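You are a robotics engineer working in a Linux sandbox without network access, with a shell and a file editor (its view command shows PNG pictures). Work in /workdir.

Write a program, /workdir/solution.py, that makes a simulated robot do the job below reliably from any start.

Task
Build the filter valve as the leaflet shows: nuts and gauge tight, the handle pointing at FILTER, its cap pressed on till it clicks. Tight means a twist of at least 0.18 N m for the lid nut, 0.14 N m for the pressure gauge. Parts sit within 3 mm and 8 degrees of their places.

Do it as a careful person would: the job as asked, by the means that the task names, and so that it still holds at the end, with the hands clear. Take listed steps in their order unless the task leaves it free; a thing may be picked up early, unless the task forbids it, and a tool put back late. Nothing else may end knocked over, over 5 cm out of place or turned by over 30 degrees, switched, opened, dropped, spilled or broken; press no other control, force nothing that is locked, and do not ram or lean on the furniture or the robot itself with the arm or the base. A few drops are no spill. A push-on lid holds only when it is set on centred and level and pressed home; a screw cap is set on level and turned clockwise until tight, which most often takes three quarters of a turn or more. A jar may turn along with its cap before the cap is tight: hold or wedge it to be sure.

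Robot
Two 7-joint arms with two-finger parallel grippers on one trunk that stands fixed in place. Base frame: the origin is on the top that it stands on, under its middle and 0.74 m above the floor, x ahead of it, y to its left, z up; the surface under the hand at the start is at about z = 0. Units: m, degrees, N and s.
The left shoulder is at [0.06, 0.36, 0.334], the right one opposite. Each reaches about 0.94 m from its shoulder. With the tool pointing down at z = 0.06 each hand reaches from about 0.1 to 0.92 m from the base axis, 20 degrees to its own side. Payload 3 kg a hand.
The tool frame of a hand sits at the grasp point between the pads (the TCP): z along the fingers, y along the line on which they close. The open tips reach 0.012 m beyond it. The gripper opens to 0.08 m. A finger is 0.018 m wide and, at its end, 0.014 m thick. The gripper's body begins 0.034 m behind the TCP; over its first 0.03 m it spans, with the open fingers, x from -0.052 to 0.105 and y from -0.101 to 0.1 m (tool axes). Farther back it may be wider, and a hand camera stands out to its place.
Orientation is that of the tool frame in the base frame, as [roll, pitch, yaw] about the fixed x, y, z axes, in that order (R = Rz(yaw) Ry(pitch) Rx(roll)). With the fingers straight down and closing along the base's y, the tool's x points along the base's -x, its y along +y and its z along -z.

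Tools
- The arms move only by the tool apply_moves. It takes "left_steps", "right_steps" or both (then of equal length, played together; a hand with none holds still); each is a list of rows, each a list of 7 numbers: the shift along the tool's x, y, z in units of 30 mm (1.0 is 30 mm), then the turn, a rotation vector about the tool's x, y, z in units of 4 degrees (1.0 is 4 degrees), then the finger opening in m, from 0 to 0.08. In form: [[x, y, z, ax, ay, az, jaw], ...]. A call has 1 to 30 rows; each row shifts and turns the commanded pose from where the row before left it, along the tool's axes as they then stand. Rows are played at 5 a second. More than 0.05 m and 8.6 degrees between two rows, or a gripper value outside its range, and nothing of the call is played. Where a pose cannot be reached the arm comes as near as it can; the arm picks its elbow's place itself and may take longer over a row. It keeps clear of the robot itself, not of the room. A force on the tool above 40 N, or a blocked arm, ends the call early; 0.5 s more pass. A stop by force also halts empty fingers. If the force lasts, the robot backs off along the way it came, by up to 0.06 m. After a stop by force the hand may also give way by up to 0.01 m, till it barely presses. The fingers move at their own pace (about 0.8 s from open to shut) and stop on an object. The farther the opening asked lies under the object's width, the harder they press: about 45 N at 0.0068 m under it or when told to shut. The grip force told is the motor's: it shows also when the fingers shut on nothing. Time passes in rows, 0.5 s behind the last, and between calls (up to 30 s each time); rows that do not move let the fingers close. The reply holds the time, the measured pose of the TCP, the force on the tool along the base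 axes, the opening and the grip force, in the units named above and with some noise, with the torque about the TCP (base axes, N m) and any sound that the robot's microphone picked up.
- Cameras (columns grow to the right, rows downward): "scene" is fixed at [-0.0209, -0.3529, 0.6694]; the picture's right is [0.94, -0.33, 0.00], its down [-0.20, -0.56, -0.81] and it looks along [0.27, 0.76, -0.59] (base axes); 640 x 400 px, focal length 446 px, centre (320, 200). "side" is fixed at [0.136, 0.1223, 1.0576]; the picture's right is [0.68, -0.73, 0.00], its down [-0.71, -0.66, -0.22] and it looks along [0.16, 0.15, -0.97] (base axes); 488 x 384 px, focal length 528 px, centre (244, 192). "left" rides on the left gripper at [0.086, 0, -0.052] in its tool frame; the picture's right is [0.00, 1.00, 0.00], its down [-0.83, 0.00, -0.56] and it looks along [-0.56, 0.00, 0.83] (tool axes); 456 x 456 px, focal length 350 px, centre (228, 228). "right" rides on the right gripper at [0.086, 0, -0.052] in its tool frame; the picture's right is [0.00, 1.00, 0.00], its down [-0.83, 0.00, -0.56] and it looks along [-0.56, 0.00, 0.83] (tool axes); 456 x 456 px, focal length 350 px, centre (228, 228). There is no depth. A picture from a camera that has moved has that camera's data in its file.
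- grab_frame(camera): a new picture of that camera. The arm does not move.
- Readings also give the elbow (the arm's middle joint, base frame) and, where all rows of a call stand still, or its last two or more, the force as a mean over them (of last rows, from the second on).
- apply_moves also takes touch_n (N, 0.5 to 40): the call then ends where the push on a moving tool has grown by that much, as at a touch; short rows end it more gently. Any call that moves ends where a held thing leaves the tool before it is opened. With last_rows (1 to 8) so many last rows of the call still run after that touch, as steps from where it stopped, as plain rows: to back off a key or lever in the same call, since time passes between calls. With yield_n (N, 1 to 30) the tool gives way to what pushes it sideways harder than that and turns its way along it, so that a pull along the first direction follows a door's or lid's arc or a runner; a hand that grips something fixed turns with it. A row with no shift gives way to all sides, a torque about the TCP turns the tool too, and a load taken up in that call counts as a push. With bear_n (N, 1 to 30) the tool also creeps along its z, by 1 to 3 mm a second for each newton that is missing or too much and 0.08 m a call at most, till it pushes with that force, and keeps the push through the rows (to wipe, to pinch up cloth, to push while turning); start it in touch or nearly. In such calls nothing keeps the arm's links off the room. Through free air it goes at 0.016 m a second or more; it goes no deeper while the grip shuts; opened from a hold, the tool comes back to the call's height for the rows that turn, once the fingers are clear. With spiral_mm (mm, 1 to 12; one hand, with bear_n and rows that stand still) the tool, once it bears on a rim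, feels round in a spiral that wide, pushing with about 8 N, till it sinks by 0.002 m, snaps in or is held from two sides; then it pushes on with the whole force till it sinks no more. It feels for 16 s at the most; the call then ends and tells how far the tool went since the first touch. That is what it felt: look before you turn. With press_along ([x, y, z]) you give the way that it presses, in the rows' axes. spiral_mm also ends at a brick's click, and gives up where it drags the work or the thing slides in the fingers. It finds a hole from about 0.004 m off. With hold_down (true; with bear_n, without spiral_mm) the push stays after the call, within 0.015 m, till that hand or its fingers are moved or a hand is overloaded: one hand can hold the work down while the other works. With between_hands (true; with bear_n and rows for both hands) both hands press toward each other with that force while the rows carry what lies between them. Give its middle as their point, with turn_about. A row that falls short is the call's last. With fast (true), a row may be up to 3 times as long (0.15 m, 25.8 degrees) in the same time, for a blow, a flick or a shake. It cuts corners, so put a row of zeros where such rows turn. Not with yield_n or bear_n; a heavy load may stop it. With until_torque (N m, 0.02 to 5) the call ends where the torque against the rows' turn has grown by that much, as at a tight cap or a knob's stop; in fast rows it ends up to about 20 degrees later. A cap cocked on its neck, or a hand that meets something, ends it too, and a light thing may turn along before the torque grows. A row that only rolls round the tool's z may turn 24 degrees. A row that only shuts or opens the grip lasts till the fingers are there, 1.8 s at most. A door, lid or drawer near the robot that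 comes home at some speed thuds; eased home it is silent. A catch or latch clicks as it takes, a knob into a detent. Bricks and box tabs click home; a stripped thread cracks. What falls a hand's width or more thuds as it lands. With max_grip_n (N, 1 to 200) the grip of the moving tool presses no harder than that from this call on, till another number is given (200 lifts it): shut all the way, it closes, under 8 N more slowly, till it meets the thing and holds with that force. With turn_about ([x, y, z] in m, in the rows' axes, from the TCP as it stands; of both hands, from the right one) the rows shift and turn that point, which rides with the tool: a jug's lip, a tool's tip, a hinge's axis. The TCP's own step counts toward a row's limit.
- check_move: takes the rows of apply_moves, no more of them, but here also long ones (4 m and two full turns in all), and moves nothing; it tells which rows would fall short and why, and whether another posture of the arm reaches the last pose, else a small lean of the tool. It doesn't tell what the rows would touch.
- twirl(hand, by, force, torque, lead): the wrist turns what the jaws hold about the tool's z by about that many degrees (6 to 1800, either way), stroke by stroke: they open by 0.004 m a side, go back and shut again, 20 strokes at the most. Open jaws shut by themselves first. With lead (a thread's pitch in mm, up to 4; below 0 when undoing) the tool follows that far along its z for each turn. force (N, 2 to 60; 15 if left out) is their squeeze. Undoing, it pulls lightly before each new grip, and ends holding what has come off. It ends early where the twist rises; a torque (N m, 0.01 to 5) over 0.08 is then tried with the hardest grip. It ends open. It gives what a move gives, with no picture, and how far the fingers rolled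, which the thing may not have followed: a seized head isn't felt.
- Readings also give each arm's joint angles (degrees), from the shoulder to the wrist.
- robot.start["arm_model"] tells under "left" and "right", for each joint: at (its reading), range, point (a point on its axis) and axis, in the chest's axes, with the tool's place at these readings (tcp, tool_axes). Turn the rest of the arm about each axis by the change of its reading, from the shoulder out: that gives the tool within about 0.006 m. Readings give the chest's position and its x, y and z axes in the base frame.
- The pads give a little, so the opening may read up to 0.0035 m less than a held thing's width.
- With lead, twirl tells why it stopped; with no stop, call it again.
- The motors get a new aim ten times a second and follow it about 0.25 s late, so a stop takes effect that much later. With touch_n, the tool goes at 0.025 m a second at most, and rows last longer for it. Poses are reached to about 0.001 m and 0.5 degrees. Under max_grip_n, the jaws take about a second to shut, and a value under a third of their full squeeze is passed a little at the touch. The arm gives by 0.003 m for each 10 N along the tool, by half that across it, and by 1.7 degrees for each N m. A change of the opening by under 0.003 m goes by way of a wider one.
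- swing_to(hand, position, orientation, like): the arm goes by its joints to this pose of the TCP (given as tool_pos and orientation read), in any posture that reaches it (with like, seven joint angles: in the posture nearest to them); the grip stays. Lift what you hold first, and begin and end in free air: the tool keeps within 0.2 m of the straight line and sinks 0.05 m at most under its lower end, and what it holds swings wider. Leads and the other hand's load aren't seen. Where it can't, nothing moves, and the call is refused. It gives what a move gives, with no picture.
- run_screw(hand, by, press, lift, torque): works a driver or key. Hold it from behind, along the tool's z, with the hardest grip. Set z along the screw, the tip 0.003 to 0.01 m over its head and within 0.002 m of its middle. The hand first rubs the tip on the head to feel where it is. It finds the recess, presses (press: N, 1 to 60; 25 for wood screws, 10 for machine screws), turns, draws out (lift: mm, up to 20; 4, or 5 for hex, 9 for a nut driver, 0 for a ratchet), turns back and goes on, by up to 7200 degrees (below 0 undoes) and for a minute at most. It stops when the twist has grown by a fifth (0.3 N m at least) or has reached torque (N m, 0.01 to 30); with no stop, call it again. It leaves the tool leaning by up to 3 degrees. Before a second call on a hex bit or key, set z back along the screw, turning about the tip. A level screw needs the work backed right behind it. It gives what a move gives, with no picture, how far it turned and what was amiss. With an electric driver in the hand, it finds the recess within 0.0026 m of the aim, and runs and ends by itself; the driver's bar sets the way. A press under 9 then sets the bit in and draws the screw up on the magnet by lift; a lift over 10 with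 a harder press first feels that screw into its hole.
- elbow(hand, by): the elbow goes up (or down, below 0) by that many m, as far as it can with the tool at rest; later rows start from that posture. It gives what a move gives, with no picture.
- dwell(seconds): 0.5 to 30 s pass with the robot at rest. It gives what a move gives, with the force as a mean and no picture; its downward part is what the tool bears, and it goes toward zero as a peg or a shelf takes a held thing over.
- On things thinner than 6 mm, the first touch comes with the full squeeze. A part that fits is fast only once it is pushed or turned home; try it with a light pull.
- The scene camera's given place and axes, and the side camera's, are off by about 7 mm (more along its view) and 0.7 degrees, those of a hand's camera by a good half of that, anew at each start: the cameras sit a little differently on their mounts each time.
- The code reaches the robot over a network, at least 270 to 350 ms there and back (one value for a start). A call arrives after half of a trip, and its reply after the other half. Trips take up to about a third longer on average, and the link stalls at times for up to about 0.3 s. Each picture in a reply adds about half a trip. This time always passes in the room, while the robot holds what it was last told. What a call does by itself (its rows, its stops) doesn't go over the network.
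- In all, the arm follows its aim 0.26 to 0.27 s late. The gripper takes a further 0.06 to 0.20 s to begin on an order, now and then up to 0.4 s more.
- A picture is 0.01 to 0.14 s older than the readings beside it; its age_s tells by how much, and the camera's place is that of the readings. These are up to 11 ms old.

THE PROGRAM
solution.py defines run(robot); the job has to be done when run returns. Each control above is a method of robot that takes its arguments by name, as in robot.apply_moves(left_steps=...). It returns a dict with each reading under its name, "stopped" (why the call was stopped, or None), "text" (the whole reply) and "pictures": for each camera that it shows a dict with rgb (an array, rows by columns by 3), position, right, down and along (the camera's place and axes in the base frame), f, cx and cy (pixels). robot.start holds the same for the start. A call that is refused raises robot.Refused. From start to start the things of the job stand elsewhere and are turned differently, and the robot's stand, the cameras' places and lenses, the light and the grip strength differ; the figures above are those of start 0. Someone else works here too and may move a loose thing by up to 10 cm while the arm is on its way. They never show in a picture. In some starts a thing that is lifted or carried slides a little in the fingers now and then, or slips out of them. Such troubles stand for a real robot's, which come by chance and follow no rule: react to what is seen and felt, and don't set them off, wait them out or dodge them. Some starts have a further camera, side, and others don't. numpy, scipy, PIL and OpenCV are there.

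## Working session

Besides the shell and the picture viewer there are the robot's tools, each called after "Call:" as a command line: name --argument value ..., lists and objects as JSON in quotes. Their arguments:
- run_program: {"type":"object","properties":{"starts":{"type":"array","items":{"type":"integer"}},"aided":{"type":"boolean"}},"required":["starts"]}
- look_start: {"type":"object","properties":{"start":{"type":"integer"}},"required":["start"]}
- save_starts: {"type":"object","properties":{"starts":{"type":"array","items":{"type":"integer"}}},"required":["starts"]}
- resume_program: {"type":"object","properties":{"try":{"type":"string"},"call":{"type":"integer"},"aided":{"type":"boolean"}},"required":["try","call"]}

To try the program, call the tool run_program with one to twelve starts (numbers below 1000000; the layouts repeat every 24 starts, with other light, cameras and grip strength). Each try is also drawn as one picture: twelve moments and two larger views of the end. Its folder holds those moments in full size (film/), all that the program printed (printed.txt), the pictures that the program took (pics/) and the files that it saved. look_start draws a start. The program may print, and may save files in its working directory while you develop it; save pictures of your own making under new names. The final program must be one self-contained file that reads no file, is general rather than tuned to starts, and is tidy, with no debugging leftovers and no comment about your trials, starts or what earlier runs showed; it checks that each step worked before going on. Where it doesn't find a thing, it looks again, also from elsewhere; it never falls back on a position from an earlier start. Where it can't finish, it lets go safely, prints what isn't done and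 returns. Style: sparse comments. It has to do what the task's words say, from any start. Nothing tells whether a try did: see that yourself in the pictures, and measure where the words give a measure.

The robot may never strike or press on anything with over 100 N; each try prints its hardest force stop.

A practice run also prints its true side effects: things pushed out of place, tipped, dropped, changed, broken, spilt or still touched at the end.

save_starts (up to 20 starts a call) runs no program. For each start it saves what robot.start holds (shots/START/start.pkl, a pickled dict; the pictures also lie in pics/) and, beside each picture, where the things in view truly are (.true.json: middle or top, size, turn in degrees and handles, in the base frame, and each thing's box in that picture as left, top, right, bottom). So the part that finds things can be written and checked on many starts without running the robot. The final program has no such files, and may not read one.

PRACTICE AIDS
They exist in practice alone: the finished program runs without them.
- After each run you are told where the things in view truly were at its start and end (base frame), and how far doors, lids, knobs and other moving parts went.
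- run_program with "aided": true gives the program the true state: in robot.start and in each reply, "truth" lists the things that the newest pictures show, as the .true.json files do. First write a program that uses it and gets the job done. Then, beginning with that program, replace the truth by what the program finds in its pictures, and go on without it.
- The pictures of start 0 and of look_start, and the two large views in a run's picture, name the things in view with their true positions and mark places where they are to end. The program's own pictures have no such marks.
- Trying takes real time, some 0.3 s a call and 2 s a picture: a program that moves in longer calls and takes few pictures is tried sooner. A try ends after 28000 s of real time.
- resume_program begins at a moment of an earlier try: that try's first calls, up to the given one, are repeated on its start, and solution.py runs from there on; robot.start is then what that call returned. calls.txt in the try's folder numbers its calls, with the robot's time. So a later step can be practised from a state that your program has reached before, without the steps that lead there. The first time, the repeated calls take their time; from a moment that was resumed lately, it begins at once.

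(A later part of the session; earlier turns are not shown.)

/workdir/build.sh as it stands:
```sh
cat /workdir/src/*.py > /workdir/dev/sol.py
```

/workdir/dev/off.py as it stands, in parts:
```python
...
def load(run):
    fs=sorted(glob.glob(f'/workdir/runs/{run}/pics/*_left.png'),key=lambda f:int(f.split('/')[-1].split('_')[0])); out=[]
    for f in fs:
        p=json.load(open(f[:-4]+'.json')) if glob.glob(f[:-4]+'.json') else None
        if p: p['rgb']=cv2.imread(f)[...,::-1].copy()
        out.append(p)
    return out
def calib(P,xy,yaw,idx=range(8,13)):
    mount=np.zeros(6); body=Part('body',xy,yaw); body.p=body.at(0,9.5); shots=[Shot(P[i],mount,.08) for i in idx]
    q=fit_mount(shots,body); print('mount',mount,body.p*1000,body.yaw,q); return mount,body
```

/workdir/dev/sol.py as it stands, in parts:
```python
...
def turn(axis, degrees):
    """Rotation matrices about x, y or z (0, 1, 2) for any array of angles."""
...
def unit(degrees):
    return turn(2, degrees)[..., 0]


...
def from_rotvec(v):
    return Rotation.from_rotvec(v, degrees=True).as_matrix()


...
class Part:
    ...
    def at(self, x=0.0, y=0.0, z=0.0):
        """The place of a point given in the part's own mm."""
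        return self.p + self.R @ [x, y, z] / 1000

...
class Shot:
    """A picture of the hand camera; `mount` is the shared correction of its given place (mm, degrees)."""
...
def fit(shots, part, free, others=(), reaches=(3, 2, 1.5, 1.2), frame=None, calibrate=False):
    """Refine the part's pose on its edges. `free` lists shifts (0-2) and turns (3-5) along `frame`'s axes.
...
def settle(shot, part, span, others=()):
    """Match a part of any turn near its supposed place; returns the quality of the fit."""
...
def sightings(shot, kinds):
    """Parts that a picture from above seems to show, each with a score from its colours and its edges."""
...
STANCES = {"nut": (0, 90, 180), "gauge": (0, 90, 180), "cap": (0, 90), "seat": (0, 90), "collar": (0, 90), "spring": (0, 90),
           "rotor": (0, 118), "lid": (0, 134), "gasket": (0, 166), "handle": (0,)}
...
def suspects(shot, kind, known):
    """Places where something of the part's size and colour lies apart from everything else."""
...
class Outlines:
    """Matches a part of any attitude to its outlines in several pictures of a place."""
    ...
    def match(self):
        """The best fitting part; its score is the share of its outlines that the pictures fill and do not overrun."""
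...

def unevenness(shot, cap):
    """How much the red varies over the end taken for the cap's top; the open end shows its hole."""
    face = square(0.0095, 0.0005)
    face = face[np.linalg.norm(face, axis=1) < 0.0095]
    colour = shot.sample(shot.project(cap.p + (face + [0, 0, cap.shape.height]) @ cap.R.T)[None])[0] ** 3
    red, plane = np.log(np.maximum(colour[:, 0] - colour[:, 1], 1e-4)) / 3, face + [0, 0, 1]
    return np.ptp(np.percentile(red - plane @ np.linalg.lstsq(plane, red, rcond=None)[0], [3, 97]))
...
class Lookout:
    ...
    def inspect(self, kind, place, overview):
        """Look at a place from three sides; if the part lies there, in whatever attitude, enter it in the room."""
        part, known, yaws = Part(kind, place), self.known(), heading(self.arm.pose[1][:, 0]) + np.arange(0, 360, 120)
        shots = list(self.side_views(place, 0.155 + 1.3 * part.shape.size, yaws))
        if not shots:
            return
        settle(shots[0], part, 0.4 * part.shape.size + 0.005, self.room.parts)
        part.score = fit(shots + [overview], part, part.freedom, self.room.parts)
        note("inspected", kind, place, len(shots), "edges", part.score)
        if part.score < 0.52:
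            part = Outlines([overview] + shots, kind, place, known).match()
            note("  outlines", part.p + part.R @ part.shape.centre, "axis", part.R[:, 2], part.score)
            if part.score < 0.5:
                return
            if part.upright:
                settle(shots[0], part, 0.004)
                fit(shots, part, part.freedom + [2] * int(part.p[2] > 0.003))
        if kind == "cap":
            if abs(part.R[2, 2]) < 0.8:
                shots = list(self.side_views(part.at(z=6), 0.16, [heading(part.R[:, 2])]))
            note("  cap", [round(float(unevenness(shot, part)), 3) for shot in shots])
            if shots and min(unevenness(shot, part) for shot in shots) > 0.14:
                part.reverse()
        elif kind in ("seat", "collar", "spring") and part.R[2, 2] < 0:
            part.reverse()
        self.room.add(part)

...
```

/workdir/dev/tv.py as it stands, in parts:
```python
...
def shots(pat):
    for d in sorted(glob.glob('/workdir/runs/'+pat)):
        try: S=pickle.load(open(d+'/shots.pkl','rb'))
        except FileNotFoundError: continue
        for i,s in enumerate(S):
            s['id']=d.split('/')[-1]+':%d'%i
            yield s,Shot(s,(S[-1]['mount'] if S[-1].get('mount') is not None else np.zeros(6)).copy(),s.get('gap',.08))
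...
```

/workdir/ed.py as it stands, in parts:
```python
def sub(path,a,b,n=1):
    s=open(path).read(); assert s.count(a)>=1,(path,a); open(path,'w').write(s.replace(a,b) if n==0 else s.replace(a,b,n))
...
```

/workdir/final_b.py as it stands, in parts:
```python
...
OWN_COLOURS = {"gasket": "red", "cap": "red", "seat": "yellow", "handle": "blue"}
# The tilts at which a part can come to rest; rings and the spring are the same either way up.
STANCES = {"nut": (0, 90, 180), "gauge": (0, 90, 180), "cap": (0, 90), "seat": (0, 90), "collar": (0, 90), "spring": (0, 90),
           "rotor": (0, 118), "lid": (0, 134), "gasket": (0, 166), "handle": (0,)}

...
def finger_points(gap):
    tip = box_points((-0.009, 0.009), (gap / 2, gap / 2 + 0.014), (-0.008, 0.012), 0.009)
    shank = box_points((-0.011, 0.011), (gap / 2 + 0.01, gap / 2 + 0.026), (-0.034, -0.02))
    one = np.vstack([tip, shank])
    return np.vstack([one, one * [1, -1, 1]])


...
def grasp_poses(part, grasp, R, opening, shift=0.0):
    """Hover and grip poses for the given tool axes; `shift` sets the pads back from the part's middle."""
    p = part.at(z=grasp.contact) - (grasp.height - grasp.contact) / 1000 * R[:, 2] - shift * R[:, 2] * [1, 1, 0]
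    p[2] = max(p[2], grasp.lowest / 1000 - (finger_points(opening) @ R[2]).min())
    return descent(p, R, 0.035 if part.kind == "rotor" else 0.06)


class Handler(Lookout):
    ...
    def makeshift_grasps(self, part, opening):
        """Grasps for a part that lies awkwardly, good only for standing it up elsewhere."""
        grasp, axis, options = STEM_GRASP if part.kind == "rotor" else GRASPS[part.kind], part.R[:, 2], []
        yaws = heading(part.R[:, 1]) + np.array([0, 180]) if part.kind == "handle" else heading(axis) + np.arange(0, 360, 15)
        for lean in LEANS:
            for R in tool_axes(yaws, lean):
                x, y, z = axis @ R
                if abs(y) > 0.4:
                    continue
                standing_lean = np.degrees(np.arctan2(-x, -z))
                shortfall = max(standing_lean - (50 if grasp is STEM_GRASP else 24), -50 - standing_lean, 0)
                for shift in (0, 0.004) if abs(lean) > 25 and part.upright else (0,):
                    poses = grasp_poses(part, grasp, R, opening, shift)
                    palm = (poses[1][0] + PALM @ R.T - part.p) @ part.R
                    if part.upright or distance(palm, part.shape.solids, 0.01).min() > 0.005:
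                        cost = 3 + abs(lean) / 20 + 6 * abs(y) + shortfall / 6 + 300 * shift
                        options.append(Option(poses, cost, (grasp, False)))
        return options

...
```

```bash
cd /workdir; cat dev/off.py; echo -----; cat dev/g142.py; echo -----; cat ed.py; echo ----; cat final.py; ls src dev; grep -v "^ *$" runs/035_start142/printed.txt | head -60
```

```text
import sys,glob,json,cv2; sys.path.insert(0,'/workdir/dev')
from sol import *
np.set_printoptions(precision=2,suppress=True,linewidth=160)
def load(run):
    fs=sorted(glob.glob(f'/workdir/runs/{run}/pics/*_left.png'),key=lambda f:int(f.split('/')[-1].split('_')[0])); out=[]
    for f in fs:
        p=json.load(open(f[:-4]+'.json')) if glob.glob(f[:-4]+'.json') else None
        if p: p['rgb']=cv2.imread(f)[...,::-1].copy()
        out.append(p)
    return out
def calib(P,xy,yaw,idx=range(8,13)):
    mount=np.zeros(6); body=Part('body',xy,yaw); body.p=body.at(0,9.5); shots=[Shot(P[i],mount,.08) for i in idx]
    q=fit_mount(shots,body); print('mount',mount,body.p*1000,body.yaw,q); return mount,body
-----
from off import *
import os
fs=sorted(glob.glob('/workdir/runs/035_start142/pics/*_left.png'),key=lambda f:int(f.split('/')[-1].split('_')[0])); N=[int(f.split('/')[-1].split('_')[0]) for f in fs]
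P=load('035_start142'); mount,body=calib(P,(.31,.635),-86)
lid=Part('lid',(.349,.188),161); lid.p=lid.at(0,-3.5); parts=[]
for n in (112,135,163,186,209,231,257,280,304):
    i=N.index(n); sh=[Shot(P[k],mount,.08) for k in range(i,i+4)]
    pl=suspects(sh[0],'gasket',[body,lid]); up=sightings(sh[0],['gasket'])
    if not len(pl): pl=[up[0].p]
    g=Outlines(sh,'gasket',pl[0],[body,lid]).match(); a=f'{n} outl hub {g.at(z=11.5)*1000} axis {g.R[:,2]} s{g.score:.2f}'
    best=(0,); p0,R0=g.p,g.R; ex=Part('gasket',(0,0)); ex.p,ex.R=p0,R0; parts.append(ex)
    for y in range(0,72,8):
        g.p,g.R=p0,R0@turn(2,y); q=fit(sh[1:],g,range(6),reaches=(8,5,3,2,1.5,1.2)); best=max(best,(q,g.p,g.R),key=itemgetter(0))
    q,g.p,g.R=best; print(a,f'| edges hub {g.at(z=11.5)*1000} axis {g.R[:,2]} q{q:.2f}')
    parts.append(g)
import pickle; pickle.dump(parts,open('/tmp/g142.pkl','wb'))
-----
def sub(path,a,b,n=1):
    s=open(path).read(); assert s.count(a)>=1,(path,a); open(path,'w').write(s.replace(a,b) if n==0 else s.replace(a,b,n))
def between(path,a,b,new):
    s=open(path).read(); i=s.index(a); j=s.index(b,i); open(path,'w').write(s[:i]+new+s[j:])
P,V,F,A,L,H,J=['/workdir/src/'+n for n in('20_parts.py','30_vision.py','35_find.py','40_arm.py','50_look.py','55_hands.py','60_job.py')]
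----
import ast,re,glob
src=''.join(open(f).read() for f in sorted(glob.glob('/workdir/src/*.py')))
tree=ast.parse(src); drop=set()
for n in ast.walk(tree):
    if (isinstance(n,ast.Expr) and isinstance(n.value,ast.Call) and getattr(n.value.func,'id','')=='note') or (isinstance(n,ast.FunctionDef) and n.name=='note'):
        drop|=set(range(n.lineno,n.end_lineno+1))
out='\n'.join(l for i,l in enumerate(src.split('\n'),1) if i not in drop)
out=re.sub(r'\n+(# -{64} )',r'\n\n\n\1',out).rstrip()+'\n'
t=ast.parse(out); assert 'note' not in out
for f in ast.walk(t):
    if isinstance(f,ast.FunctionDef):
        st={n.id for n in ast.walk(f) if isinstance(n,ast.Name) and isinstance(n.ctx,ast.Store)}|{a.arg for a in f.args.args}
        ld={n.id for n in ast.walk(f) if isinstance(n,ast.Name) and isinstance(n.ctx,ast.Load)}
        u=st-ld-{'_','self'}
        if u: print('unused in',f.name,u)
names=[n.name for n in ast.walk(t) if isinstance(n,(ast.FunctionDef,ast.ClassDef))]+[x.id for n in t.body if isinstance(n,ast.Assign) for y in n.targets for x in ast.walk(y) if isinstance(x,ast.Name)]
names+=[a.asname or a.name for n in t.body if isinstance(n,(ast.Import,ast.ImportFrom)) for a in n.names]
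names+=[n.attr for n in ast.walk(t) if isinstance(n,ast.Attribute) and isinstance(n.ctx,ast.Store)]
for n in set(names):
    if len(re.findall(r'\b'+n+r'\b',out))<2: print('unused name',n)
print(len(out.split('\n')),'lines; longest',max(map(len,out.split('\n'))),'; over 125:',sum(len(l)>125 for l in out.split('\n')))
open('/workdir/solution.py','w').write(out)
dev:
__pycache__
ba.py
crop.py
devjob.py
droptest.py
ex.py
fake.py
fliptest.py
g142.py
k1.txt
kfake.py
main1.py
meas.py
mfit.py
o1.txt
o2.txt
off.py
post.pkl
retight.py
rot.py
rot2.py
sol.py
sol2.py
sv.py
t1.py
t10.py
t11.py
t12.py
t13.py
t14.py
t15.py
t16.py
t17.py
t18.py
t19.py
t2.py
t20.py
t21.py
t22.py
t23.py
t24.py
t25.py
t3.py
t30.py
t31.py
t32.py
t33.py
t34.py
t35.py
t36.py
t37.py
t38.py
t39.py
t4.py
t40.py
t41.py
t42.py
t43.py
t44.py
t45.py
t46.py
t47.py
t48.py
t49.py
t5.py
t50.py
t51.py
t52.py
t53.py
t54.py
t55.py
t6.py
t7.py
t8.py
t9.py
th.py
to.py
tr.py
tr2.py
truth.py
tv.py

src:
00_head.py
10_kin.py
20_parts.py
30_vision.py
35_find.py
37_fallen.py
40_arm.py
50_look.py
55_hands.py
60_job.py
Trying again, because a part slipped out of the fingers.
Trying again, because the fingers met something.
Trying again, because the fingers met something.
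Trying again, because the fingers met something.
Trying again, because the fingers met something.
Trying again, because the fingers met something.
Trying again, because the fingers met something.
Trying again, because the fingers met something.
Trying again, because the fingers met something.
Trying again, because the gasket slipped out of the fingers.
Nut 4 is tight at 0.30 N m.
Nut 3 is tight at 0.27 N m.
Nut 2 is tight at 0.33 N m.
Nut 1 is tight at 0.34 N m.
Gauge is tight at 0.22 N m.
The cap has clicked.
The filter valve is built.
```

```bash
cd /workdir; cp -r src src_v35; sh build.sh; cat > dev/g143.py <<'E'
from off import *
import sol,time
fs=sorted(glob.glob('/workdir/runs/035_start142/pics/*_left.png'),key=lambda f:int(f.split('/')[-1].split('_')[0])); N=[int(f.split('/')[-1].split('_')[0]) for f in fs]
P=load('035_start142'); mount,body=calib(P,(.31,.635),-86)
lid=Part('lid',(.349,.188),161); lid.p=lid.at(0,-3.5); parts=[]
sol.STANCES['gasket']=(0,25)
for n in (112,135,163,186,209,231,257,280,304):
    i=N.index(n); sh=[Shot(P[k],mount,.08) for k in range(i,i+4)]
    pl=suspects(sh[0],'gasket',[body,lid]); up=sightings(sh[0],['gasket'])
    if not len(pl): pl=[up[0].p]
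    t=time.time()
    g=Outlines(sh,'gasket',pl[0],[body,lid]).match(); a=f'{n} outl hub {g.at(z=11.5)*1000} axis {g.R[:,2]} s{g.score:.2f} t{time.time()-t:.1f}'
    best=(0,); p0,R0=g.p,g.R; t=time.time(); qs=[]
    for y in range(0,72,12):
        g.p,g.R=p0,R0@turn(2,y); q=fit(sh[1:],g,range(6),reaches=(8,5,3,2,1.5,1.2)); best=max(best,(q,g.p,g.R),key=itemgetter(0)); qs.append(q)
    q,g.p,g.R=best; print(a,f'| edges hub {g.at(z=11.5)*1000} axis {g.R[:,2]} q{q:.2f} t{time.time()-t:.1f}',np.array(qs))
E
cd dev; time python g143.py; sed -n 436,462p ../solution.py; grep -n "def finger_points" -A14 ../solution.py
```

```text
mount [ 3.9   0.2   1.91  0.25 -0.01  0.28] [319.56 635.44   0.  ] -86.09153420611125 0.7310308218002319
112 outl hub [351.82 139.71  43.47] axis [-0.08 -0.57  0.82] s0.95 t0.9 | edges hub [350.8  138.6   41.84] axis [-0.09 -0.6   0.79] q0.88 t0.2 [0.68 0.65 0.64 0.69 0.87 0.88]
135 outl hub [353.15 138.06  41.5 ] axis [ 0.04 -0.57  0.82] s0.98 t0.8 | edges hub [352.58 138.03  40.42] axis [ 0.03 -0.58  0.81] q0.85 t0.2 [0.64 0.63 0.66 0.85 0.85 0.68]
163 outl hub [351.68 138.96  40.81] axis [ 0.03 -0.56  0.83] s0.98 t0.8 | edges hub [352.35 138.13  40.57] axis [ 0.03 -0.58  0.81] q0.85 t0.2 [0.66 0.64 0.67 0.68 0.85 0.67]
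186 outl hub [353.36 138.96  41.89] axis [ 0.04 -0.56  0.83] s0.97 t0.9 | edges hub [352.53 138.85  40.63] axis [ 0.04 -0.58  0.81] q0.87 t0.2 [0.66 0.63 0.65 0.68 0.87 0.68]
209 outl hub [352.43 140.04  41.86] axis [ 0.03 -0.57  0.82] s0.98 t0.8 | edges hub [352.52 139.65  40.68] axis [ 0.04 -0.58  0.81] q0.86 t0.2 [0.86 0.68 0.63 0.64 0.66 0.68]
231 outl hub [354.9  138.03  40.81] axis [ 0.08 -0.55  0.83] s0.97 t0.8 | edges hub [353.68 137.34  40.47] axis [ 0.05 -0.58  0.82] q0.83 t0.2 [0.62 0.64 0.67 0.83 0.66 0.63]
257 outl hub [352.22 137.17  41.89] axis [ 0.03 -0.56  0.83] s0.98 t0.9 | edges hub [352.53 137.42  40.45] axis [ 0.03 -0.58  0.82] q0.84 t0.2 [0.68 0.64 0.63 0.66 0.68 0.84]
280 outl hub [353.69 136.09  40.96] axis [ 0.04 -0.57  0.82] s0.98 t0.9 | edges hub [352.83 136.16  40.53] axis [ 0.04 -0.58  0.82] q0.87 t0.2 [0.67 0.64 0.64 0.68 0.87 0.69]
304 outl hub [353.83 137.02  41.39] axis [ 0.05 -0.57  0.82] s0.98 t0.9 | edges hub [353.1  136.73  40.43] axis [ 0.04 -0.57  0.82] q0.87 t0.2 [0.67 0.64 0.67 0.68 0.87 0.7 ]
def find_edges(shot, pixels, normals, reach):
    """Offset and strength of the likeliest edge within `reach` pixels along each normal."""
    steps = np.arange(-reach - 1, reach + 1.01, 0.25)
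    profile = shot.sample(pixels[:, None] + normals[:, None] * steps[:, None])
    slope = np.linalg.norm(profile[:, 4:] - profile[:, :-4], axis=2)
    slope = ndimage.gaussian_filter1d(slope, 1.0, axis=1, mode="nearest")
    steps = steps[3:-3]
    before, middle, after = slope[:, :-2], slope[:, 1:-1], slope[:, 2:]
    peaks = np.where((middle >= after) & (middle > before), middle, 0)
    best = np.arange(len(pixels)), np.argmax(peaks * np.exp(-0.5 * (steps / reach) ** 2), 1)
    bend = np.minimum(before[best] - 2 * middle[best] + after[best], -1e-9)
    return steps[best[1]] + np.clip(0.125 * (before[best] - after[best]) / bend, -0.25, 0.25), peaks[best]


def square(span, step, axes=np.eye(3)[:2]):
    ticks = np.arange(-int(span / step), int(span / step) + 1) * step
    return np.stack(np.meshgrid(ticks, ticks), -1).reshape(-1, 2) @ axes


def search(shot, part, shifts, turns=(np.eye(3),), others=(), pivot=0.0):
    """Shift the part, and turn it about a point of its axis, to where its edges best match the picture."""
    p, R = part.p, part.R
    step = np.linalg.norm(shifts[1] - shifts[0]) * shot.f / np.linalg.norm(shot.given[0] - p)
    soft = cv2.GaussianBlur(shot.image, (0, 0), max(0.5, 0.4 * step))
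    best = (-1.0, p, R)
    for change in turns:
        part.R = R @ change
768:def finger_points(gap):
769-    tip = box_points((-0.009, 0.009), (gap / 2, gap / 2 + 0.014), (-0.008, 0.012), 0.009)
770-    shank = box_points((-0.011, 0.011), (gap / 2 + 0.01, gap / 2 + 0.026), (-0.034, -0.02))
771-    one = np.vstack([tip, shank])
772-    return np.vstack([one, one * [1, -1, 1]])
773-
774-
775-def distance(points, solids, limit):
776-    """How far the points lie from the nearest of some upright cylinders, up to `limit`."""
777-    gap, low, high = np.full(len(points), limit, np.float32), points.min(0) - limit, points.max(0) + limit
778-    for x, y, r, z0, z1 in solids.tolist():
779-        if low[0] - r < x < high[0] + r and low[1] - r < y < high[1] + r and z1 > low[2] and z0 < high[2]:
780-            out, up = np.hypot(points[:, 0] - x, points[:, 1] - y) - r, np.maximum(points[:, 2] - z1, z0 - points[:, 2])
781-            gap = np.minimum(gap, np.where((out > 0) & (up > 0), np.hypot(out, up), np.maximum(out, up)))
782-    return gap
real	0m14.593s
user	0m18.703s
sys	0m0.336s
```

```bash
cd /workdir/dev; sed "s/=(0,25)/=(0,25,166)/" g143.py > /tmp/g144.py; cp /tmp/g144.py g144.py; python g144.py | cut -c1-90;  sed "s/=(0,25)/=(166,)/" g143.py > g144.py; python g144.py | cut -c1-90
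```

```text
mount [ 3.9   0.2   1.91  0.25 -0.01  0.28] [319.56 635.44   0.  ] -86.09153420611125 0.73
112 outl hub [351.82 139.71  43.47] axis [-0.08 -0.57  0.82] s0.95 t1.2 | edges hub [350.8
135 outl hub [353.15 138.06  41.5 ] axis [ 0.04 -0.57  0.82] s0.98 t1.1 | edges hub [352.5
163 outl hub [351.68 138.96  40.81] axis [ 0.03 -0.56  0.83] s0.98 t1.1 | edges hub [352.3
186 outl hub [353.36 138.96  41.89] axis [ 0.04 -0.56  0.83] s0.97 t1.3 | edges hub [352.5
209 outl hub [352.43 140.04  41.86] axis [ 0.03 -0.57  0.82] s0.98 t1.2 | edges hub [352.5
231 outl hub [354.9  138.03  40.81] axis [ 0.08 -0.55  0.83] s0.97 t1.2 | edges hub [353.6
257 outl hub [352.22 137.17  41.89] axis [ 0.03 -0.56  0.83] s0.98 t1.1 | edges hub [352.5
280 outl hub [353.69 136.09  40.96] axis [ 0.04 -0.57  0.82] s0.98 t1.1 | edges hub [352.8
304 outl hub [353.83 137.02  41.39] axis [ 0.05 -0.57  0.82] s0.98 t1.2 | edges hub [353.1
mount [ 3.9   0.2   1.91  0.25 -0.01  0.28] [319.56 635.44   0.  ] -86.09153420611125 0.73
112 outl hub [352.35 149.65  28.19] axis [ 0.1   0.58 -0.81] s0.97 t0.8 | edges hub [352.2
135 outl hub [352.33 148.52  26.52] axis [-0.05  0.58 -0.81] s0.99 t0.8 | edges hub [351.7
163 outl hub [351.54 148.24  26.42] axis [-0.02  0.56 -0.83] s0.98 t0.8 | edges hub [351.8
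186 outl hub [352.02 149.31  26.55] axis [-0.05  0.55 -0.83] s0.97 t0.8 | edges hub [351.7
209 outl hub [352.23 149.99  27.34] axis [-0.03  0.58 -0.81] s0.99 t0.9 | edges hub [351.9
231 outl hub [353.38 147.83  26.52] axis [-0.06  0.55 -0.83] s0.97 t0.8 | edges hub [352.5
257 outl hub [352.01 148.07  26.2 ] axis [-0.04  0.56 -0.83] s0.98 t0.8 | edges hub [352.2
280 outl hub [352.34 146.52  26.55] axis [-0.05  0.57 -0.82] s0.98 t0.7 | edges hub [351.9
304 outl hub [352.43 146.86  25.47] axis [-0.06  0.55 -0.83] s0.97 t0.7 | edges hub [352.1
```

```bash
cd /workdir; cat > e.py <<'E'
from ed import *
sub('/workdir/src/37_fallen.py','"gasket": (0, 166)','"gasket": (0, 15, 30)')
sub('/workdir/src/37_fallen.py','# The tilts at which a part can come to rest; rings and the spring are the same either way up.',
 '# The tilts at which a part can come to rest or lean; rings and the spring are the same either way up.')
sub(H,'''    p[2] = max(p[2], grasp.lowest / 1000 - (finger_points(opening) @ R[2]).min())
''','''    if part.kind == "gasket":
        over_foot = ((p + finger_points(opening) @ R.T - part.p) @ part.R[:, 2]).min()
        p += max(grasp.lowest / 1000 - over_foot, 0) * part.R[:, 2]
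    p[2] = max(p[2], grasp.lowest / 1000 - (finger_points(opening) @ R[2]).min())
''')
sub(H,'''                if abs(y) > 0.4:
''','''                # The fingers get at a leaning gasket's short hub only along its axis.
                if abs(y) > 0.4 or (part.kind == "gasket" and not part.upright and z > -0.98):
''')
E
python e.py; sh build.sh; python final.py; diff final_b.py solution.py
cd dev; sed "s/^sol.STANCES.*//" g143.py > g144.py; cat >> g144.py <<'E'
    g.p,g.R=p0,R0
    ops=Handler.makeshift_grasps(None,g,.04)
    if n in (112,304):
        for o in ops:
            p,R=o.poses[1]; tips=(p+finger_points(.04)@R.T-g.p)@g.R
            print('   cost %.2f'%o.cost,'axis in tool',g.R[:,2]@R,'tcp in part',(p-g.p)@g.R*1000,'lowest tip %.1f'%(1000*tips[:,2].min()))
E
python g144.py | cut -c1-150
```

```text
2192 lines; longest 125 ; over 125: 0
640c640
< # The tilts at which a part can come to rest; rings and the spring are the same either way up.
---
> # The tilts at which a part can come to rest or lean; rings and the spring are the same either way up.
642c642
<            "rotor": (0, 118), "lid": (0, 134), "gasket": (0, 166), "handle": (0,)}
---
>            "rotor": (0, 118), "lid": (0, 134), "gasket": (0, 15, 30), "handle": (0,)}
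1385a1386,1388
>     if part.kind == "gasket":
>         over_foot = ((p + finger_points(opening) @ R.T - part.p) @ part.R[:, 2]).min()
>         p += max(grasp.lowest / 1000 - over_foot, 0) * part.R[:, 2]
1410c1413,1414
<                 if abs(y) > 0.4:
---
>                 # The fingers get at a leaning gasket's short hub only along its axis.
>                 if abs(y) > 0.4 or (part.kind == "gasket" and not part.upright and z > -0.98):
mount [ 3.9   0.2   1.91  0.25 -0.01  0.28] [319.56 635.44   0.  ] -86.09153420611125 0.7310308218002319
112 outl hub [350.31 141.56  36.61] axis [-0.04 -0.5   0.87] s0.88 t1.3 | edges hub [350.6  139.07  41.39] axis [-0.1  -0.59  0.8 ] q0.54 t0.2 [0.37 0
   cost 4.00 axis in tool [-0.17  0.   -0.98] tcp in part [-1.23 -0.   19.58] lowest tip 6.2
   cost 4.00 axis in tool [ 0.17  0.   -0.98] tcp in part [-1.23 -0.   19.58] lowest tip 6.2
   cost 4.30 axis in tool [ 0.07  0.   -1.  ] tcp in part [-0.5  0.  18.8] lowest tip 6.2
   cost 5.08 axis in tool [ 0.05  0.13 -0.99] tcp in part [-0.59  0.81 22.97] lowest tip 6.2
   cost 5.08 axis in tool [ 0.05 -0.13 -0.99] tcp in part [-0.59 -0.81 22.97] lowest tip 6.2
   cost 5.28 axis in tool [ 0.01  0.13 -0.99] tcp in part [-0.1  -0.92 22.63] lowest tip 6.2
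   cost 4.50 axis in tool [-0.  0. -1.] tcp in part [ 0.  -0.  18.6] lowest tip 6.6
   cost 5.28 axis in tool [ 0.01 -0.13 -0.99] tcp in part [-0.1   0.92 22.63] lowest tip 6.2
   cost 5.00 axis in tool [ 0.17  0.   -0.98] tcp in part [ 1.23 -0.   19.58] lowest tip 6.2
135 outl hub [353.22 140.43  36.61] axis [ 0.07 -0.5   0.87] s0.90 t1.3 | edges hub [352.51 138.15  40.29] axis [ 0.03 -0.58  0.82] q0.75 t0.2 [0.35 0
163 outl hub [351.75 140.76  36.61] axis [ 0.05 -0.5   0.87] s0.90 t1.2 | edges hub [352.05 139.4   39.48] axis [-0.01 -0.56  0.83] q0.49 t0.2 [0.39 0
186 outl hub [353.02 141.87  36.61] axis [ 0.1  -0.49  0.87] s0.91 t1.2 | edges hub [352.23 139.95  40.04] axis [ 0.05 -0.56  0.83] q0.49 t0.2 [0.35 0
209 outl hub [352.46 141.34  36.61] axis [ 0.04 -0.5   0.87] s0.92 t1.0 | edges hub [352.52 139.64  40.69] axis [ 0.04 -0.58  0.81] q0.86 t0.2 [0.67 0
231 outl hub [354.47 140.4   36.61] axis [ 0.12 -0.49  0.87] s0.89 t1.2 | edges hub [353.27 138.79  39.05] axis [ 0.08 -0.55  0.83] q0.45 t0.2 [0.32 0
257 outl hub [352.13 139.5   36.61] axis [-0.   -0.5   0.87] s0.94 t1.2 | edges hub [352.53 137.42  40.45] axis [ 0.03 -0.58  0.82] q0.84 t0.2 [0.68 0
280 outl hub [352.61 137.38  36.61] axis [ 0.04 -0.5   0.87] s0.91 t1.2 | edges hub [352.82 136.22  40.52] axis [ 0.04 -0.57  0.82] q0.87 t0.2 [0.43 0
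304 outl hub [353.34 138.31  36.61] axis [ 0.07 -0.5   0.87] s0.91 t1.2 | edges hub [353.06 136.77  40.38] axis [ 0.04 -0.57  0.82] q0.85 t0.2 [0.39 0
   cost 4.00 axis in tool [-0.17  0.   -0.98] tcp in part [-1.23  0.   19.58] lowest tip 6.2
   cost 4.00 axis in tool [ 0.17  0.   -0.98] tcp in part [-1.23  0.   19.58] lowest tip 6.2
   cost 4.30 axis in tool [ 0.07  0.   -1.  ] tcp in part [-0.5  0.  18.8] lowest tip 6.2
   cost 5.08 axis in tool [ 0.05  0.13 -0.99] tcp in part [-0.59  0.81 22.97] lowest tip 6.2
   cost 5.08 axis in tool [ 0.05 -0.13 -0.99] tcp in part [-0.59 -0.81 22.97] lowest tip 6.2
   cost 5.28 axis in tool [ 0.01  0.13 -0.99] tcp in part [-0.1  -0.92 22.63] lowest tip 6.2
   cost 4.50 axis in tool [-0.  0. -1.] tcp in part [ 0.  -0.  18.6] lowest tip 6.6
   cost 5.28 axis in tool [ 0.01 -0.13 -0.99] tcp in part [-0.1   0.92 22.63] lowest tip 6.2
   cost 5.00 axis in tool [ 0.17  0.   -0.98] tcp in part [ 1.23  0.   19.58] lowest tip 6.2
```

```bash
cd /workdir; cat dev/droptest.py; cat build.sh; sed -n 462,490p solution.py; grep -n "def add" -A12 solution.py
```

```text
from devjob import *
import json
def drops(robot,plan):
    J,r=start(robot); A=J.arm
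    try:
        J.attempt(J.begin); checkpoint('0',J); used=[]
        for kind,tilt,h in plan:
            try:
                part=min([p for p in J.loose(kind) if not any(p is u for u in used)],key=lambda p:-J.reach(p.p) if kind!='nut' else J.reach(p.p))
                lean=0 if tilt<=60 else -40
                g0=J.grasps
                if lean:
                    def g(part):
                        o,op=g0(part); return [x for x in o if abs(x.poses[1][1][2,0]-np.sin(np.radians(40)))<.05],op
                    J.grasps=g
                try: J.pick(part)
                finally: J.grasps=g0
                spots=J.room.grid[::3,::3].reshape(-1,3); spots=spots[(J.reach(spots)>.3)&(J.reach(spots)<.62)&(spots[:,0]>.16)&(spots[:,1]>-.1)]
                room=J.room.clearance(spots+[0,0,.004]); ks=np.argsort(-room)[:3]
                L=tilt+lean
                opts=[Option([(spots[k]+[0,0,.2],tool_axes(y,0)),(spots[k]+[0,0,.19],tool_axes(y,L/2)),(spots[k]+[0,0,max(h+.05,.12*(tilt>100))],tool_axes(y,L))]) for k in ks for y in ALL_YAWS[::2]]
                o=A.approach(opts,.06); A.move(*o.poses[1]); A.move(*o.poses[2]); A.grip(.08); J.empty_hand(); A.move(*o.poses[1]); A.move(*o.poses[0])
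                note('dropped',kind,tilt,o.poses[2][0],A.state.get('heard'))
                s=J.view(o.poses[2][0]*[1,1,0],.43,ALL_YAWS[::2],(-34,-24))
                T=[t for t in r.truth if KIND.get(t['name'])==kind and not any(np.linalg.norm(np.array(t['centre'][:2])-q.p[:2])<.035 for q in J.loose(kind))]
                if not T: note('not seen'); continue
                t=T[0]; note('TRUTH',kind,json.dumps({k:t[k] for k in('centre','tilt','foot_top_z')}))
                part.p=np.r_[t['centre'][:2],0]; part.R=np.eye(3); J.room.parts.append(part); used.append(part)
                big=part.shape.radius>.04
                for yaw in (0,120,240):
                    try: J.view(np.array(t['centre']),.24 if big else .19,yaw+np.arange(-50,51,20),(-4,-14))
                    except OutOfReach: note('no view')
            except Trouble as e:
                note('TROUBLE',kind,str(e)); J.back_out()
                if J.held: J.set_aside()
        list(J.overviews(LOOKOUTS)); checkpoint('end',J)
    except Exception:
        import traceback; print(traceback.format_exc(),file=LOG)
    finally: save()
A_=[('nut',90,.04),('nut',125,.06),('cap',125,.05),('gauge',90,.05),('spring',90,.04),('rotor',60,.08),('seat',90,.05),('collar',125,.05),('handle',50,.05),('lid',90,.07),('gasket',120,.08),('nut',125,.1)]
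B_=[('nut',130,.03),('cap',90,.03),('gauge',130,.05),('spring',60,.1),('rotor',110,.08),('lid',130,.08),('nut',90,.08),('gasket',60,.06),('seat',130,.08)]
cat /workdir/src/*.py > /workdir/dev/sol.py
        part.R = R @ change
        part.p = p + pivot * (R - part.R)[:, 2]
        points, _, normals = visible_edges(shot, part, others)
        if len(points) < 12:
            continue
        thin = slice(None, None, 1 + len(points) // 260)
        pixels = shot.project(part.p + shifts[:, None] + points[thin] @ part.R.T)
        across, along = (np.linalg.norm(shot.sample(pixels + way, soft) - shot.sample(pixels - way, soft), axis=2)
                         for way in (normals[thin], normals[thin, ::-1] * [1, -1]))
        score = np.sqrt(np.clip(across - 1.5 * along, 0, 0.25)).mean(1)
        if score.max() > best[0]:
            best = (score.max(), part.p + shifts[score.argmax()], part.R)
    _, part.p, part.R = best


def fit(shots, part, free, others=(), reaches=(3, 2, 1.5, 1.2), frame=None, calibrate=False):
    """Refine the part's pose on its edges. `free` lists shifts (0-2) and turns (3-5) along `frame`'s axes.

    Returns the share of edge points that lie on an edge in the pictures."""
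    frame = np.eye(3) if frame is None else frame
    free, mount = list(free), shots[0].mount
    p, R, first_mount = part.p, part.R, mount.copy()

    def place(x):
        change = np.zeros(6)
        change[free] = x[:len(free)]
        part.p, part.R = p + frame @ change[:3] / 1000, from_rotvec(frame @ change[3:]) @ R
        if calibrate:
            mount[:] = first_mount + x[len(free):]
809:    def add(self, part):
810-        """Enter a part that has been found, and may have been taken for an obstacle before."""
811-        self.parts.append(part)
812-        under = np.linalg.norm((self.grid - part.p)[..., :2], axis=2) < part.shape.radius + 0.016
813-        if part.upright and 0 < self.heights[under].max(initial=0) < 0.07:
814-            self.set_heights(self.heights * ~under)
815-
816-    def find_wall(self):
817-        """The leaflet leans on the wall, so that is where the heights top out."""
818-        tops = self.grid[(self.heights > 0.26).argmax(0), 0, 0]
819-        if (tops > 0.55).any():
820-            self.wall = np.median(tops[tops > 0.55]) + 0.015
821-
```

```bash
cd /workdir; cat dev/devjob.py; cat dev/fliptest.py; ls runs | grep -v "^03[45]" | tail -30 | tr '\n' ' '; cat runs/035_start142/calls.txt | sed -n 1,3p
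```

```text
import sys, time, pickle, numpy as np
import sol
from sol import *
LOG=open('log.txt','w',buffering=1); T0=time.time(); SHOTS=[]; STREAM=open('shots.tmp','wb'); CTX={}
def fmt(v):
    if isinstance(v,np.ndarray): return '['+' '.join(fmt(float(x)) for x in v.ravel())+']'
    if isinstance(v,(float,np.floating)): return '%.4f'%v if abs(v)<1 and CTX.get('fine') else '%.3g'%v if abs(v)<1 else '%.1f'%v
    if isinstance(v,str): return v[:110]
    return str(v)
def note(*a):
    r=CTX.get('robot'); print('#%d/%d'%(r.n,len(SHOTS)-1) if r else '',*map(fmt,a),file=LOG)
sol.note=note
class Spy:
    def __init__(s,robot): s.r=robot; s.n=0; s.truth=robot.start.get('truth'); s.start=robot.start; s.Refused=robot.Refused; CTX['robot']=s; s.calls=open('spy.txt','w',buffering=1); s.gap=.08
    def __getattr__(s,name):
        def f(**k):
            t=time.time()
            try: r=getattr(s.r,name)(**k)
            except s.r.Refused as e: print('REFUSED',name,e,k if name=='swing_to' else '',file=s.calls); note('refused',name,str(e)); raise
            s.n+=1
            if r.get('truth'): s.truth=r['truth']
            s.gap=r.get('left_finger_gap',s.gap)
            if name=='grab_frame':
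                p=dict(r['pictures'][k['camera']]); p.update(tag=str(s.n)+' '+sys._getframe(2).f_code.co_name,held=getattr(CTX['job'].held,'kind',None),truth=r.get('truth'),gap=s.gap,mount=CTX['job'].arm.mount.copy() if 'job' in CTX else None); pickle.dump(p,STREAM); STREAM.flush(); SHOTS.append(0)
            extra={a:b for a,b in r.items() if not a.startswith(('right_','chest','left joints')) and a not in('text','truth','pictures','left_elbow','taken')}
            print(s.n,name,'%.1fs'%(time.time()-t),{a:(len(b) if a.endswith('steps') else b) for a,b in k.items() if a not in('position','orientation','like')},extra,file=s.calls)
            for a,b in extra.items():
                if not a.startswith(('left_','clock','stopped','every row','right joints','hardest')): note('   >>',a,b)
            return r
        return f
def save():
    f=open('shots.tmp','rb'); pickle.dump([pickle.load(f) for _ in SHOTS],open('shots.pkl','wb')); os.remove('shots.tmp'); note('real time',time.time()-T0)
KIND={'filter valve body':'body','spider gasket':'gasket','valve rotor':'rotor','spring seat':'seat','valve spring':'spring','valve lid':'lid','thrust collar':'collar','valve handle':'handle','lid nut':'nut','stem cap':'cap','pressure gauge':'gauge'}
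OFF={'body':9.5,'lid':-3.5,'handle':-27.75}
def true_parts(truth):
    out=[]
    for t in truth:
        if t['name'] in KIND:
            k=KIND[t['name']]; p=Part(k,t['centre'],t['yaw']); p.p=p.at(0,OFF.get(k,0)); p.t=t; out.append(p)
    return out
def show_truth(*kinds):
    job=CTX['job']; T=true_parts(CTX['robot'].truth); b=[p for p in T if p.kind=='body']
    b=b[0] if b else job.body
    note('TRUE body',b.p[:2]*1000,b.yaw,'|',*[f"{p.kind} {fmt((b.R.T@(p.p-b.p)*1000)[:2].round())} z{p.t['foot_top_z'][0]*1000:.0f}-{p.t['foot_top_z'][1]*1000:.0f} y{wrap(p.yaw-b.yaw):.0f} t{p.t['tilt']};" for p in T if p.kind in kinds and np.linalg.norm(p.p-b.p)<.12])
import os,glob
def checkpoint(name,J):
    r=CTX['robot']; J.arm.robot=J.helper.robot=None
    pickle.dump((J,r.n,r.truth,0),open(f'ck_{name}.pkl','wb')); J.arm.robot=J.helper.robot=r; None
def restore(run,name,robot):
    J,n,truth,sol_=pickle.load(open(f'/workdir/runs/{run}/ck_{name}.pkl','rb'))
    r=Spy(robot); r.n=n; r.truth=robot.start.get('truth') or truth; J.arm.robot=J.helper.robot=r; CTX['job']=J; return J,r
def truth_line():
    """true places of what is on the body"""
    show_truth(*[k for k in COUNTS if k!='body'])
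def run_steps(J,r,first=0,last=99):
    import traceback
    try:
        for k,(label,step,*names) in enumerate(J.steps()):
            if k<first or k>last: continue
            note('=====',k,label,J.arm.state['clock'])
            J.attempt(step,*names)
            if r.truth and k: truth_line()
            checkpoint(str(k),J)
        note('DONE',J.arm.state['clock'])
    except Trouble as e: note('GAVE UP',str(e))
    except Exception: print(traceback.format_exc(),file=LOG)
    finally:
        try: J.withdraw()
        finally: save()
def start(robot):
    r=Spy(robot); J=Job(r); CTX['job']=J; return J,r
from devjob import *
import traceback
def truth(J,r,kind):
    note('TRUTH',*['%s tilt %s yaw %s;'%(t['centre'],t['tilt'],t['yaw']) for t in r.truth if KIND.get(t['name'])==kind])
def flips(robot,kinds):
    J,r=start(robot); A=J.arm
    try:
        J.attempt(J.begin); checkpoint('0',J)
        for kind in kinds:
            note('=====',0,kind,A.state['clock'])
            try:
                others=sorted(J.loose(kind),key=lambda p:abs(J.reach(p.p)-.45))[1:]
                mine=lambda:[p for p in J.loose(kind) if not p.upright or all(np.linalg.norm(p.p-o.p)>.01 for o in others)][0]
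                if kind=='handle':
                    nuts=[p for p in J.loose() if p.kind in('nut','spring') and np.linalg.norm(p.p-mine().p)<.25]
                    J.room.parts=[p for p in J.room.parts if p not in nuts]; truth(J,r,kind)
                    J.attempt(J.take,'handle'); J.put_down(); J.room.parts+=nuts; truth(J,r,kind); continue
                if kind=='rotor':
                    g0=J.grasps
                    def g(part):
                        o,op=g0(part); return [x for x in o if abs(x.poses[1][1][2,0]-np.sin(np.radians(40)))<.05],op
                    J.grasps=g
                    try: J.attempt(lambda:J.held or J.pick(mine()))
                    finally: del J.grasps
                    spots=J.room.grid[::3,::3].reshape(-1,3); spots=spots[(J.reach(spots)>.3)&(J.reach(spots)<.62)&(spots[:,0]>.16)&(spots[:,1]>-.1)]
                    ks=np.argsort(-J.room.clearance(spots+[0,0,.004]))[:3]
                    o=A.approach([Option([(spots[k]+[0,0,.2],tool_axes(y,0)),(spots[k]+[0,0,.19],tool_axes(y,32)),(spots[k]+[0,0,.09],tool_axes(y,65))]) for k in ks for y in ALL_YAWS[::2]],.06)
                    A.move(*o.poses[1]); A.move(*o.poses[2]); A.grip(.08); J.empty_hand(); A.move(*o.poses[1]); A.move(*o.poses[0])
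                    J.last_seen[kind]=[o.poses[2][0]]; J.find_missing(); truth(J,r,kind)
                else:
                    for k in range(2 if kind in('nut','cap','gauge') else 1):
                        p=mine(); p.reverse(); J.pick(p); J.set_aside(); J.find_missing(); truth(J,r,kind)
                def back():
                    for k in range(5):
                        if J.held: J.set_aside()
                        J.find_missing(); truth(J,r,kind)
                        if mine().upright: return
                        J.pick(mine())
                J.attempt(back); note('RESULT',kind,mine().p,mine().R[:,2]); checkpoint(kind,J)
            except Trouble as e:
                note('TROUBLE-TEST',kind,str(e))
                with suppress(Trouble): J.recover(e,1)
            except Exception: print(traceback.format_exc(),file=LOG)
    except Exception: print(traceback.format_exc(),file=LOG)
    finally: save()
026_start52 027_start8 028_start8 029_start25 029_start32 029_start41 029_start47 030_start25 030_start32 030_start41 030_start57 030_start63 030_start71 031_start25 031_start35 031_start37 031_start41 031_start43 031_start63 032_start100 032_start102 032_start103 032_start107 032_start108 032_start109 032_start116 032_start96 032_start98 032_start99 033_start100 1 1.5 s apply_moves
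2 3.2 s apply_moves
3 5.2 s swing_to
```

```bash
cd /workdir; cat > e.py <<'E'
from ed import *
X='/workdir/src/37_fallen.py'
sub(X,'"gasket": (0, 15, 30)','"gasket": (0, 20)')
sub(X,'''def unevenness(shot, cap):''','''def fit_leaning(shots, gasket):
    """Match the gasket's edges in any attitude, with each turn of its spokes in turn."""
    p, R, fits = gasket.p, gasket.R, []
    for spin in turn(2, range(0, 72, 9)):
        gasket.p, gasket.R = p, R @ spin
        for _ in range(2):
            quality = fit(shots, gasket, range(6), reaches=(14, 10, 8, 5, 3, 2, 1.5, 1.2))
        fits.append((quality, gasket.p, gasket.R))
    _, gasket.p, gasket.R = max(fits, key=itemgetter(0))


def unevenness(shot, cap):''')
sub(L,'''            if part.upright:
                settle(shots[0], part, 0.004)
''','''            if kind == "gasket":
                fit_leaning(shots, part)
            elif part.upright:
                settle(shots[0], part, 0.004)
''')
E
python e.py; sh build.sh; cd dev; cat > g144.py <<'E'
from off import *
import sol,time
fs=sorted(glob.glob('/workdir/runs/035_start142/pics/*_left.png'),key=lambda f:int(f.split('/')[-1].split('_')[0])); N=[int(f.split('/')[-1].split('_')[0]) for f in fs]
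P=load('035_start142'); mount,body=calib(P,(.31,.635),-86)
lid=Part('lid',(.349,.188),161); lid.p=lid.at(0,-3.5); parts=[]
rng=np.random.default_rng(0)
for n in (112,135,163,186,209,231,257,280,304):
    i=N.index(n); sh=[Shot(P[k],mount,.08) for k in range(i,i+4)]
    pl=suspects(sh[0],'gasket',[body,lid]); up=sightings(sh[0],['gasket'])
    if not len(pl): pl=[up[0].p]
    g=Outlines(sh,'gasket',pl[0],[body,lid]).match(); a=f'{n} outl hub {g.at(z=11.5)*1000} axis {g.R[:,2]} s{g.score:.2f}'
    t=time.time(); fit_leaning(sh[1:],g); print(a,f'| edges hub {g.at(z=11.5)*1000} axis {g.R[:,2]} q{fit(sh[1:],g,range(6)):.2f} t{time.time()-t:.1f}')
    p0,R0=g.p,g.R; e=[]
    for k in range(4):
        d=rng.normal(size=3); g.p=p0+.004*d/np.linalg.norm(d); g.R=R0@from_rotvec(6*unit(rng.uniform(0,360))); fit_leaning(sh[1:],g); e.append(1000*np.linalg.norm(g.p-p0))
    print('     from 4 mm, 6 deg off:',np.array(e))
E
python g144.py
```

```text
mount [ 3.9   0.2   1.91  0.25 -0.01  0.28] [319.56 635.44   0.  ] -86.09153420611125 0.7310308218002319
112 outl hub [351.27 139.15  42.14] axis [-0.08 -0.58  0.81] s0.97 | edges hub [350.8  138.58  41.82] axis [-0.09 -0.6   0.79] q0.87 t0.9
     from 4 mm, 6 deg off: [0.01 0.   0.01 0.01]
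135 outl hub [352.59 138.04  41.06] axis [ 0.04 -0.57  0.82] s0.99 | edges hub [352.59 138.03  40.42] axis [ 0.03 -0.58  0.81] q0.85 t0.9
     from 4 mm, 6 deg off: [0. 0. 0. 0.]
163 outl hub [352.77 138.42  41.12] axis [ 0.03 -0.56  0.83] s0.98 | edges hub [352.36 138.12  40.56] axis [ 0.03 -0.58  0.81] q0.86 t0.9
     from 4 mm, 6 deg off: [0.01 0.01 0.   0.01]
186 outl hub [353.39 139.49  41.11] axis [ 0.04 -0.56  0.83] s0.98 | edges hub [352.54 138.85  40.63] axis [ 0.04 -0.58  0.81] q0.87 t0.9
     from 4 mm, 6 deg off: [0.01 0.   0.01 0.01]
209 outl hub [352.42 140.08  41.66] axis [ 0.03 -0.56  0.83] s0.98 | edges hub [352.52 139.65  40.69] axis [ 0.04 -0.58  0.81] q0.86 t0.8
     from 4 mm, 6 deg off: [0.01 0.01 0.01 0.01]
231 outl hub [353.75 137.46  41.1 ] axis [ 0.06 -0.57  0.82] s0.98 | edges hub [353.69 137.35  40.48] axis [ 0.05 -0.58  0.82] q0.83 t0.9
     from 4 mm, 6 deg off: [0.01 0.01 0.01 0.01]
257 outl hub [352.22 138.88  41.18] axis [ 0.03 -0.53  0.85] s0.97 | edges hub [352.53 137.42  40.45] axis [ 0.03 -0.58  0.82] q0.84 t0.8
     from 4 mm, 6 deg off: [0.   0.   0.01 0.  ]
280 outl hub [353.17 136.09  41.1 ] axis [ 0.05 -0.57  0.82] s0.98 | edges hub [352.83 136.16  40.53] axis [ 0.04 -0.58  0.82] q0.87 t0.8
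     from 4 mm, 6 deg off: [0. 0. 0. 0.]
304 outl hub [353.79 136.5   41.11] axis [ 0.04 -0.56  0.83] s0.98 | edges hub [353.1  136.73  40.43] axis [ 0.04 -0.57  0.82] q0.87 t0.9
     from 4 mm, 6 deg off: [0.   0.   0.01 0.01]
```

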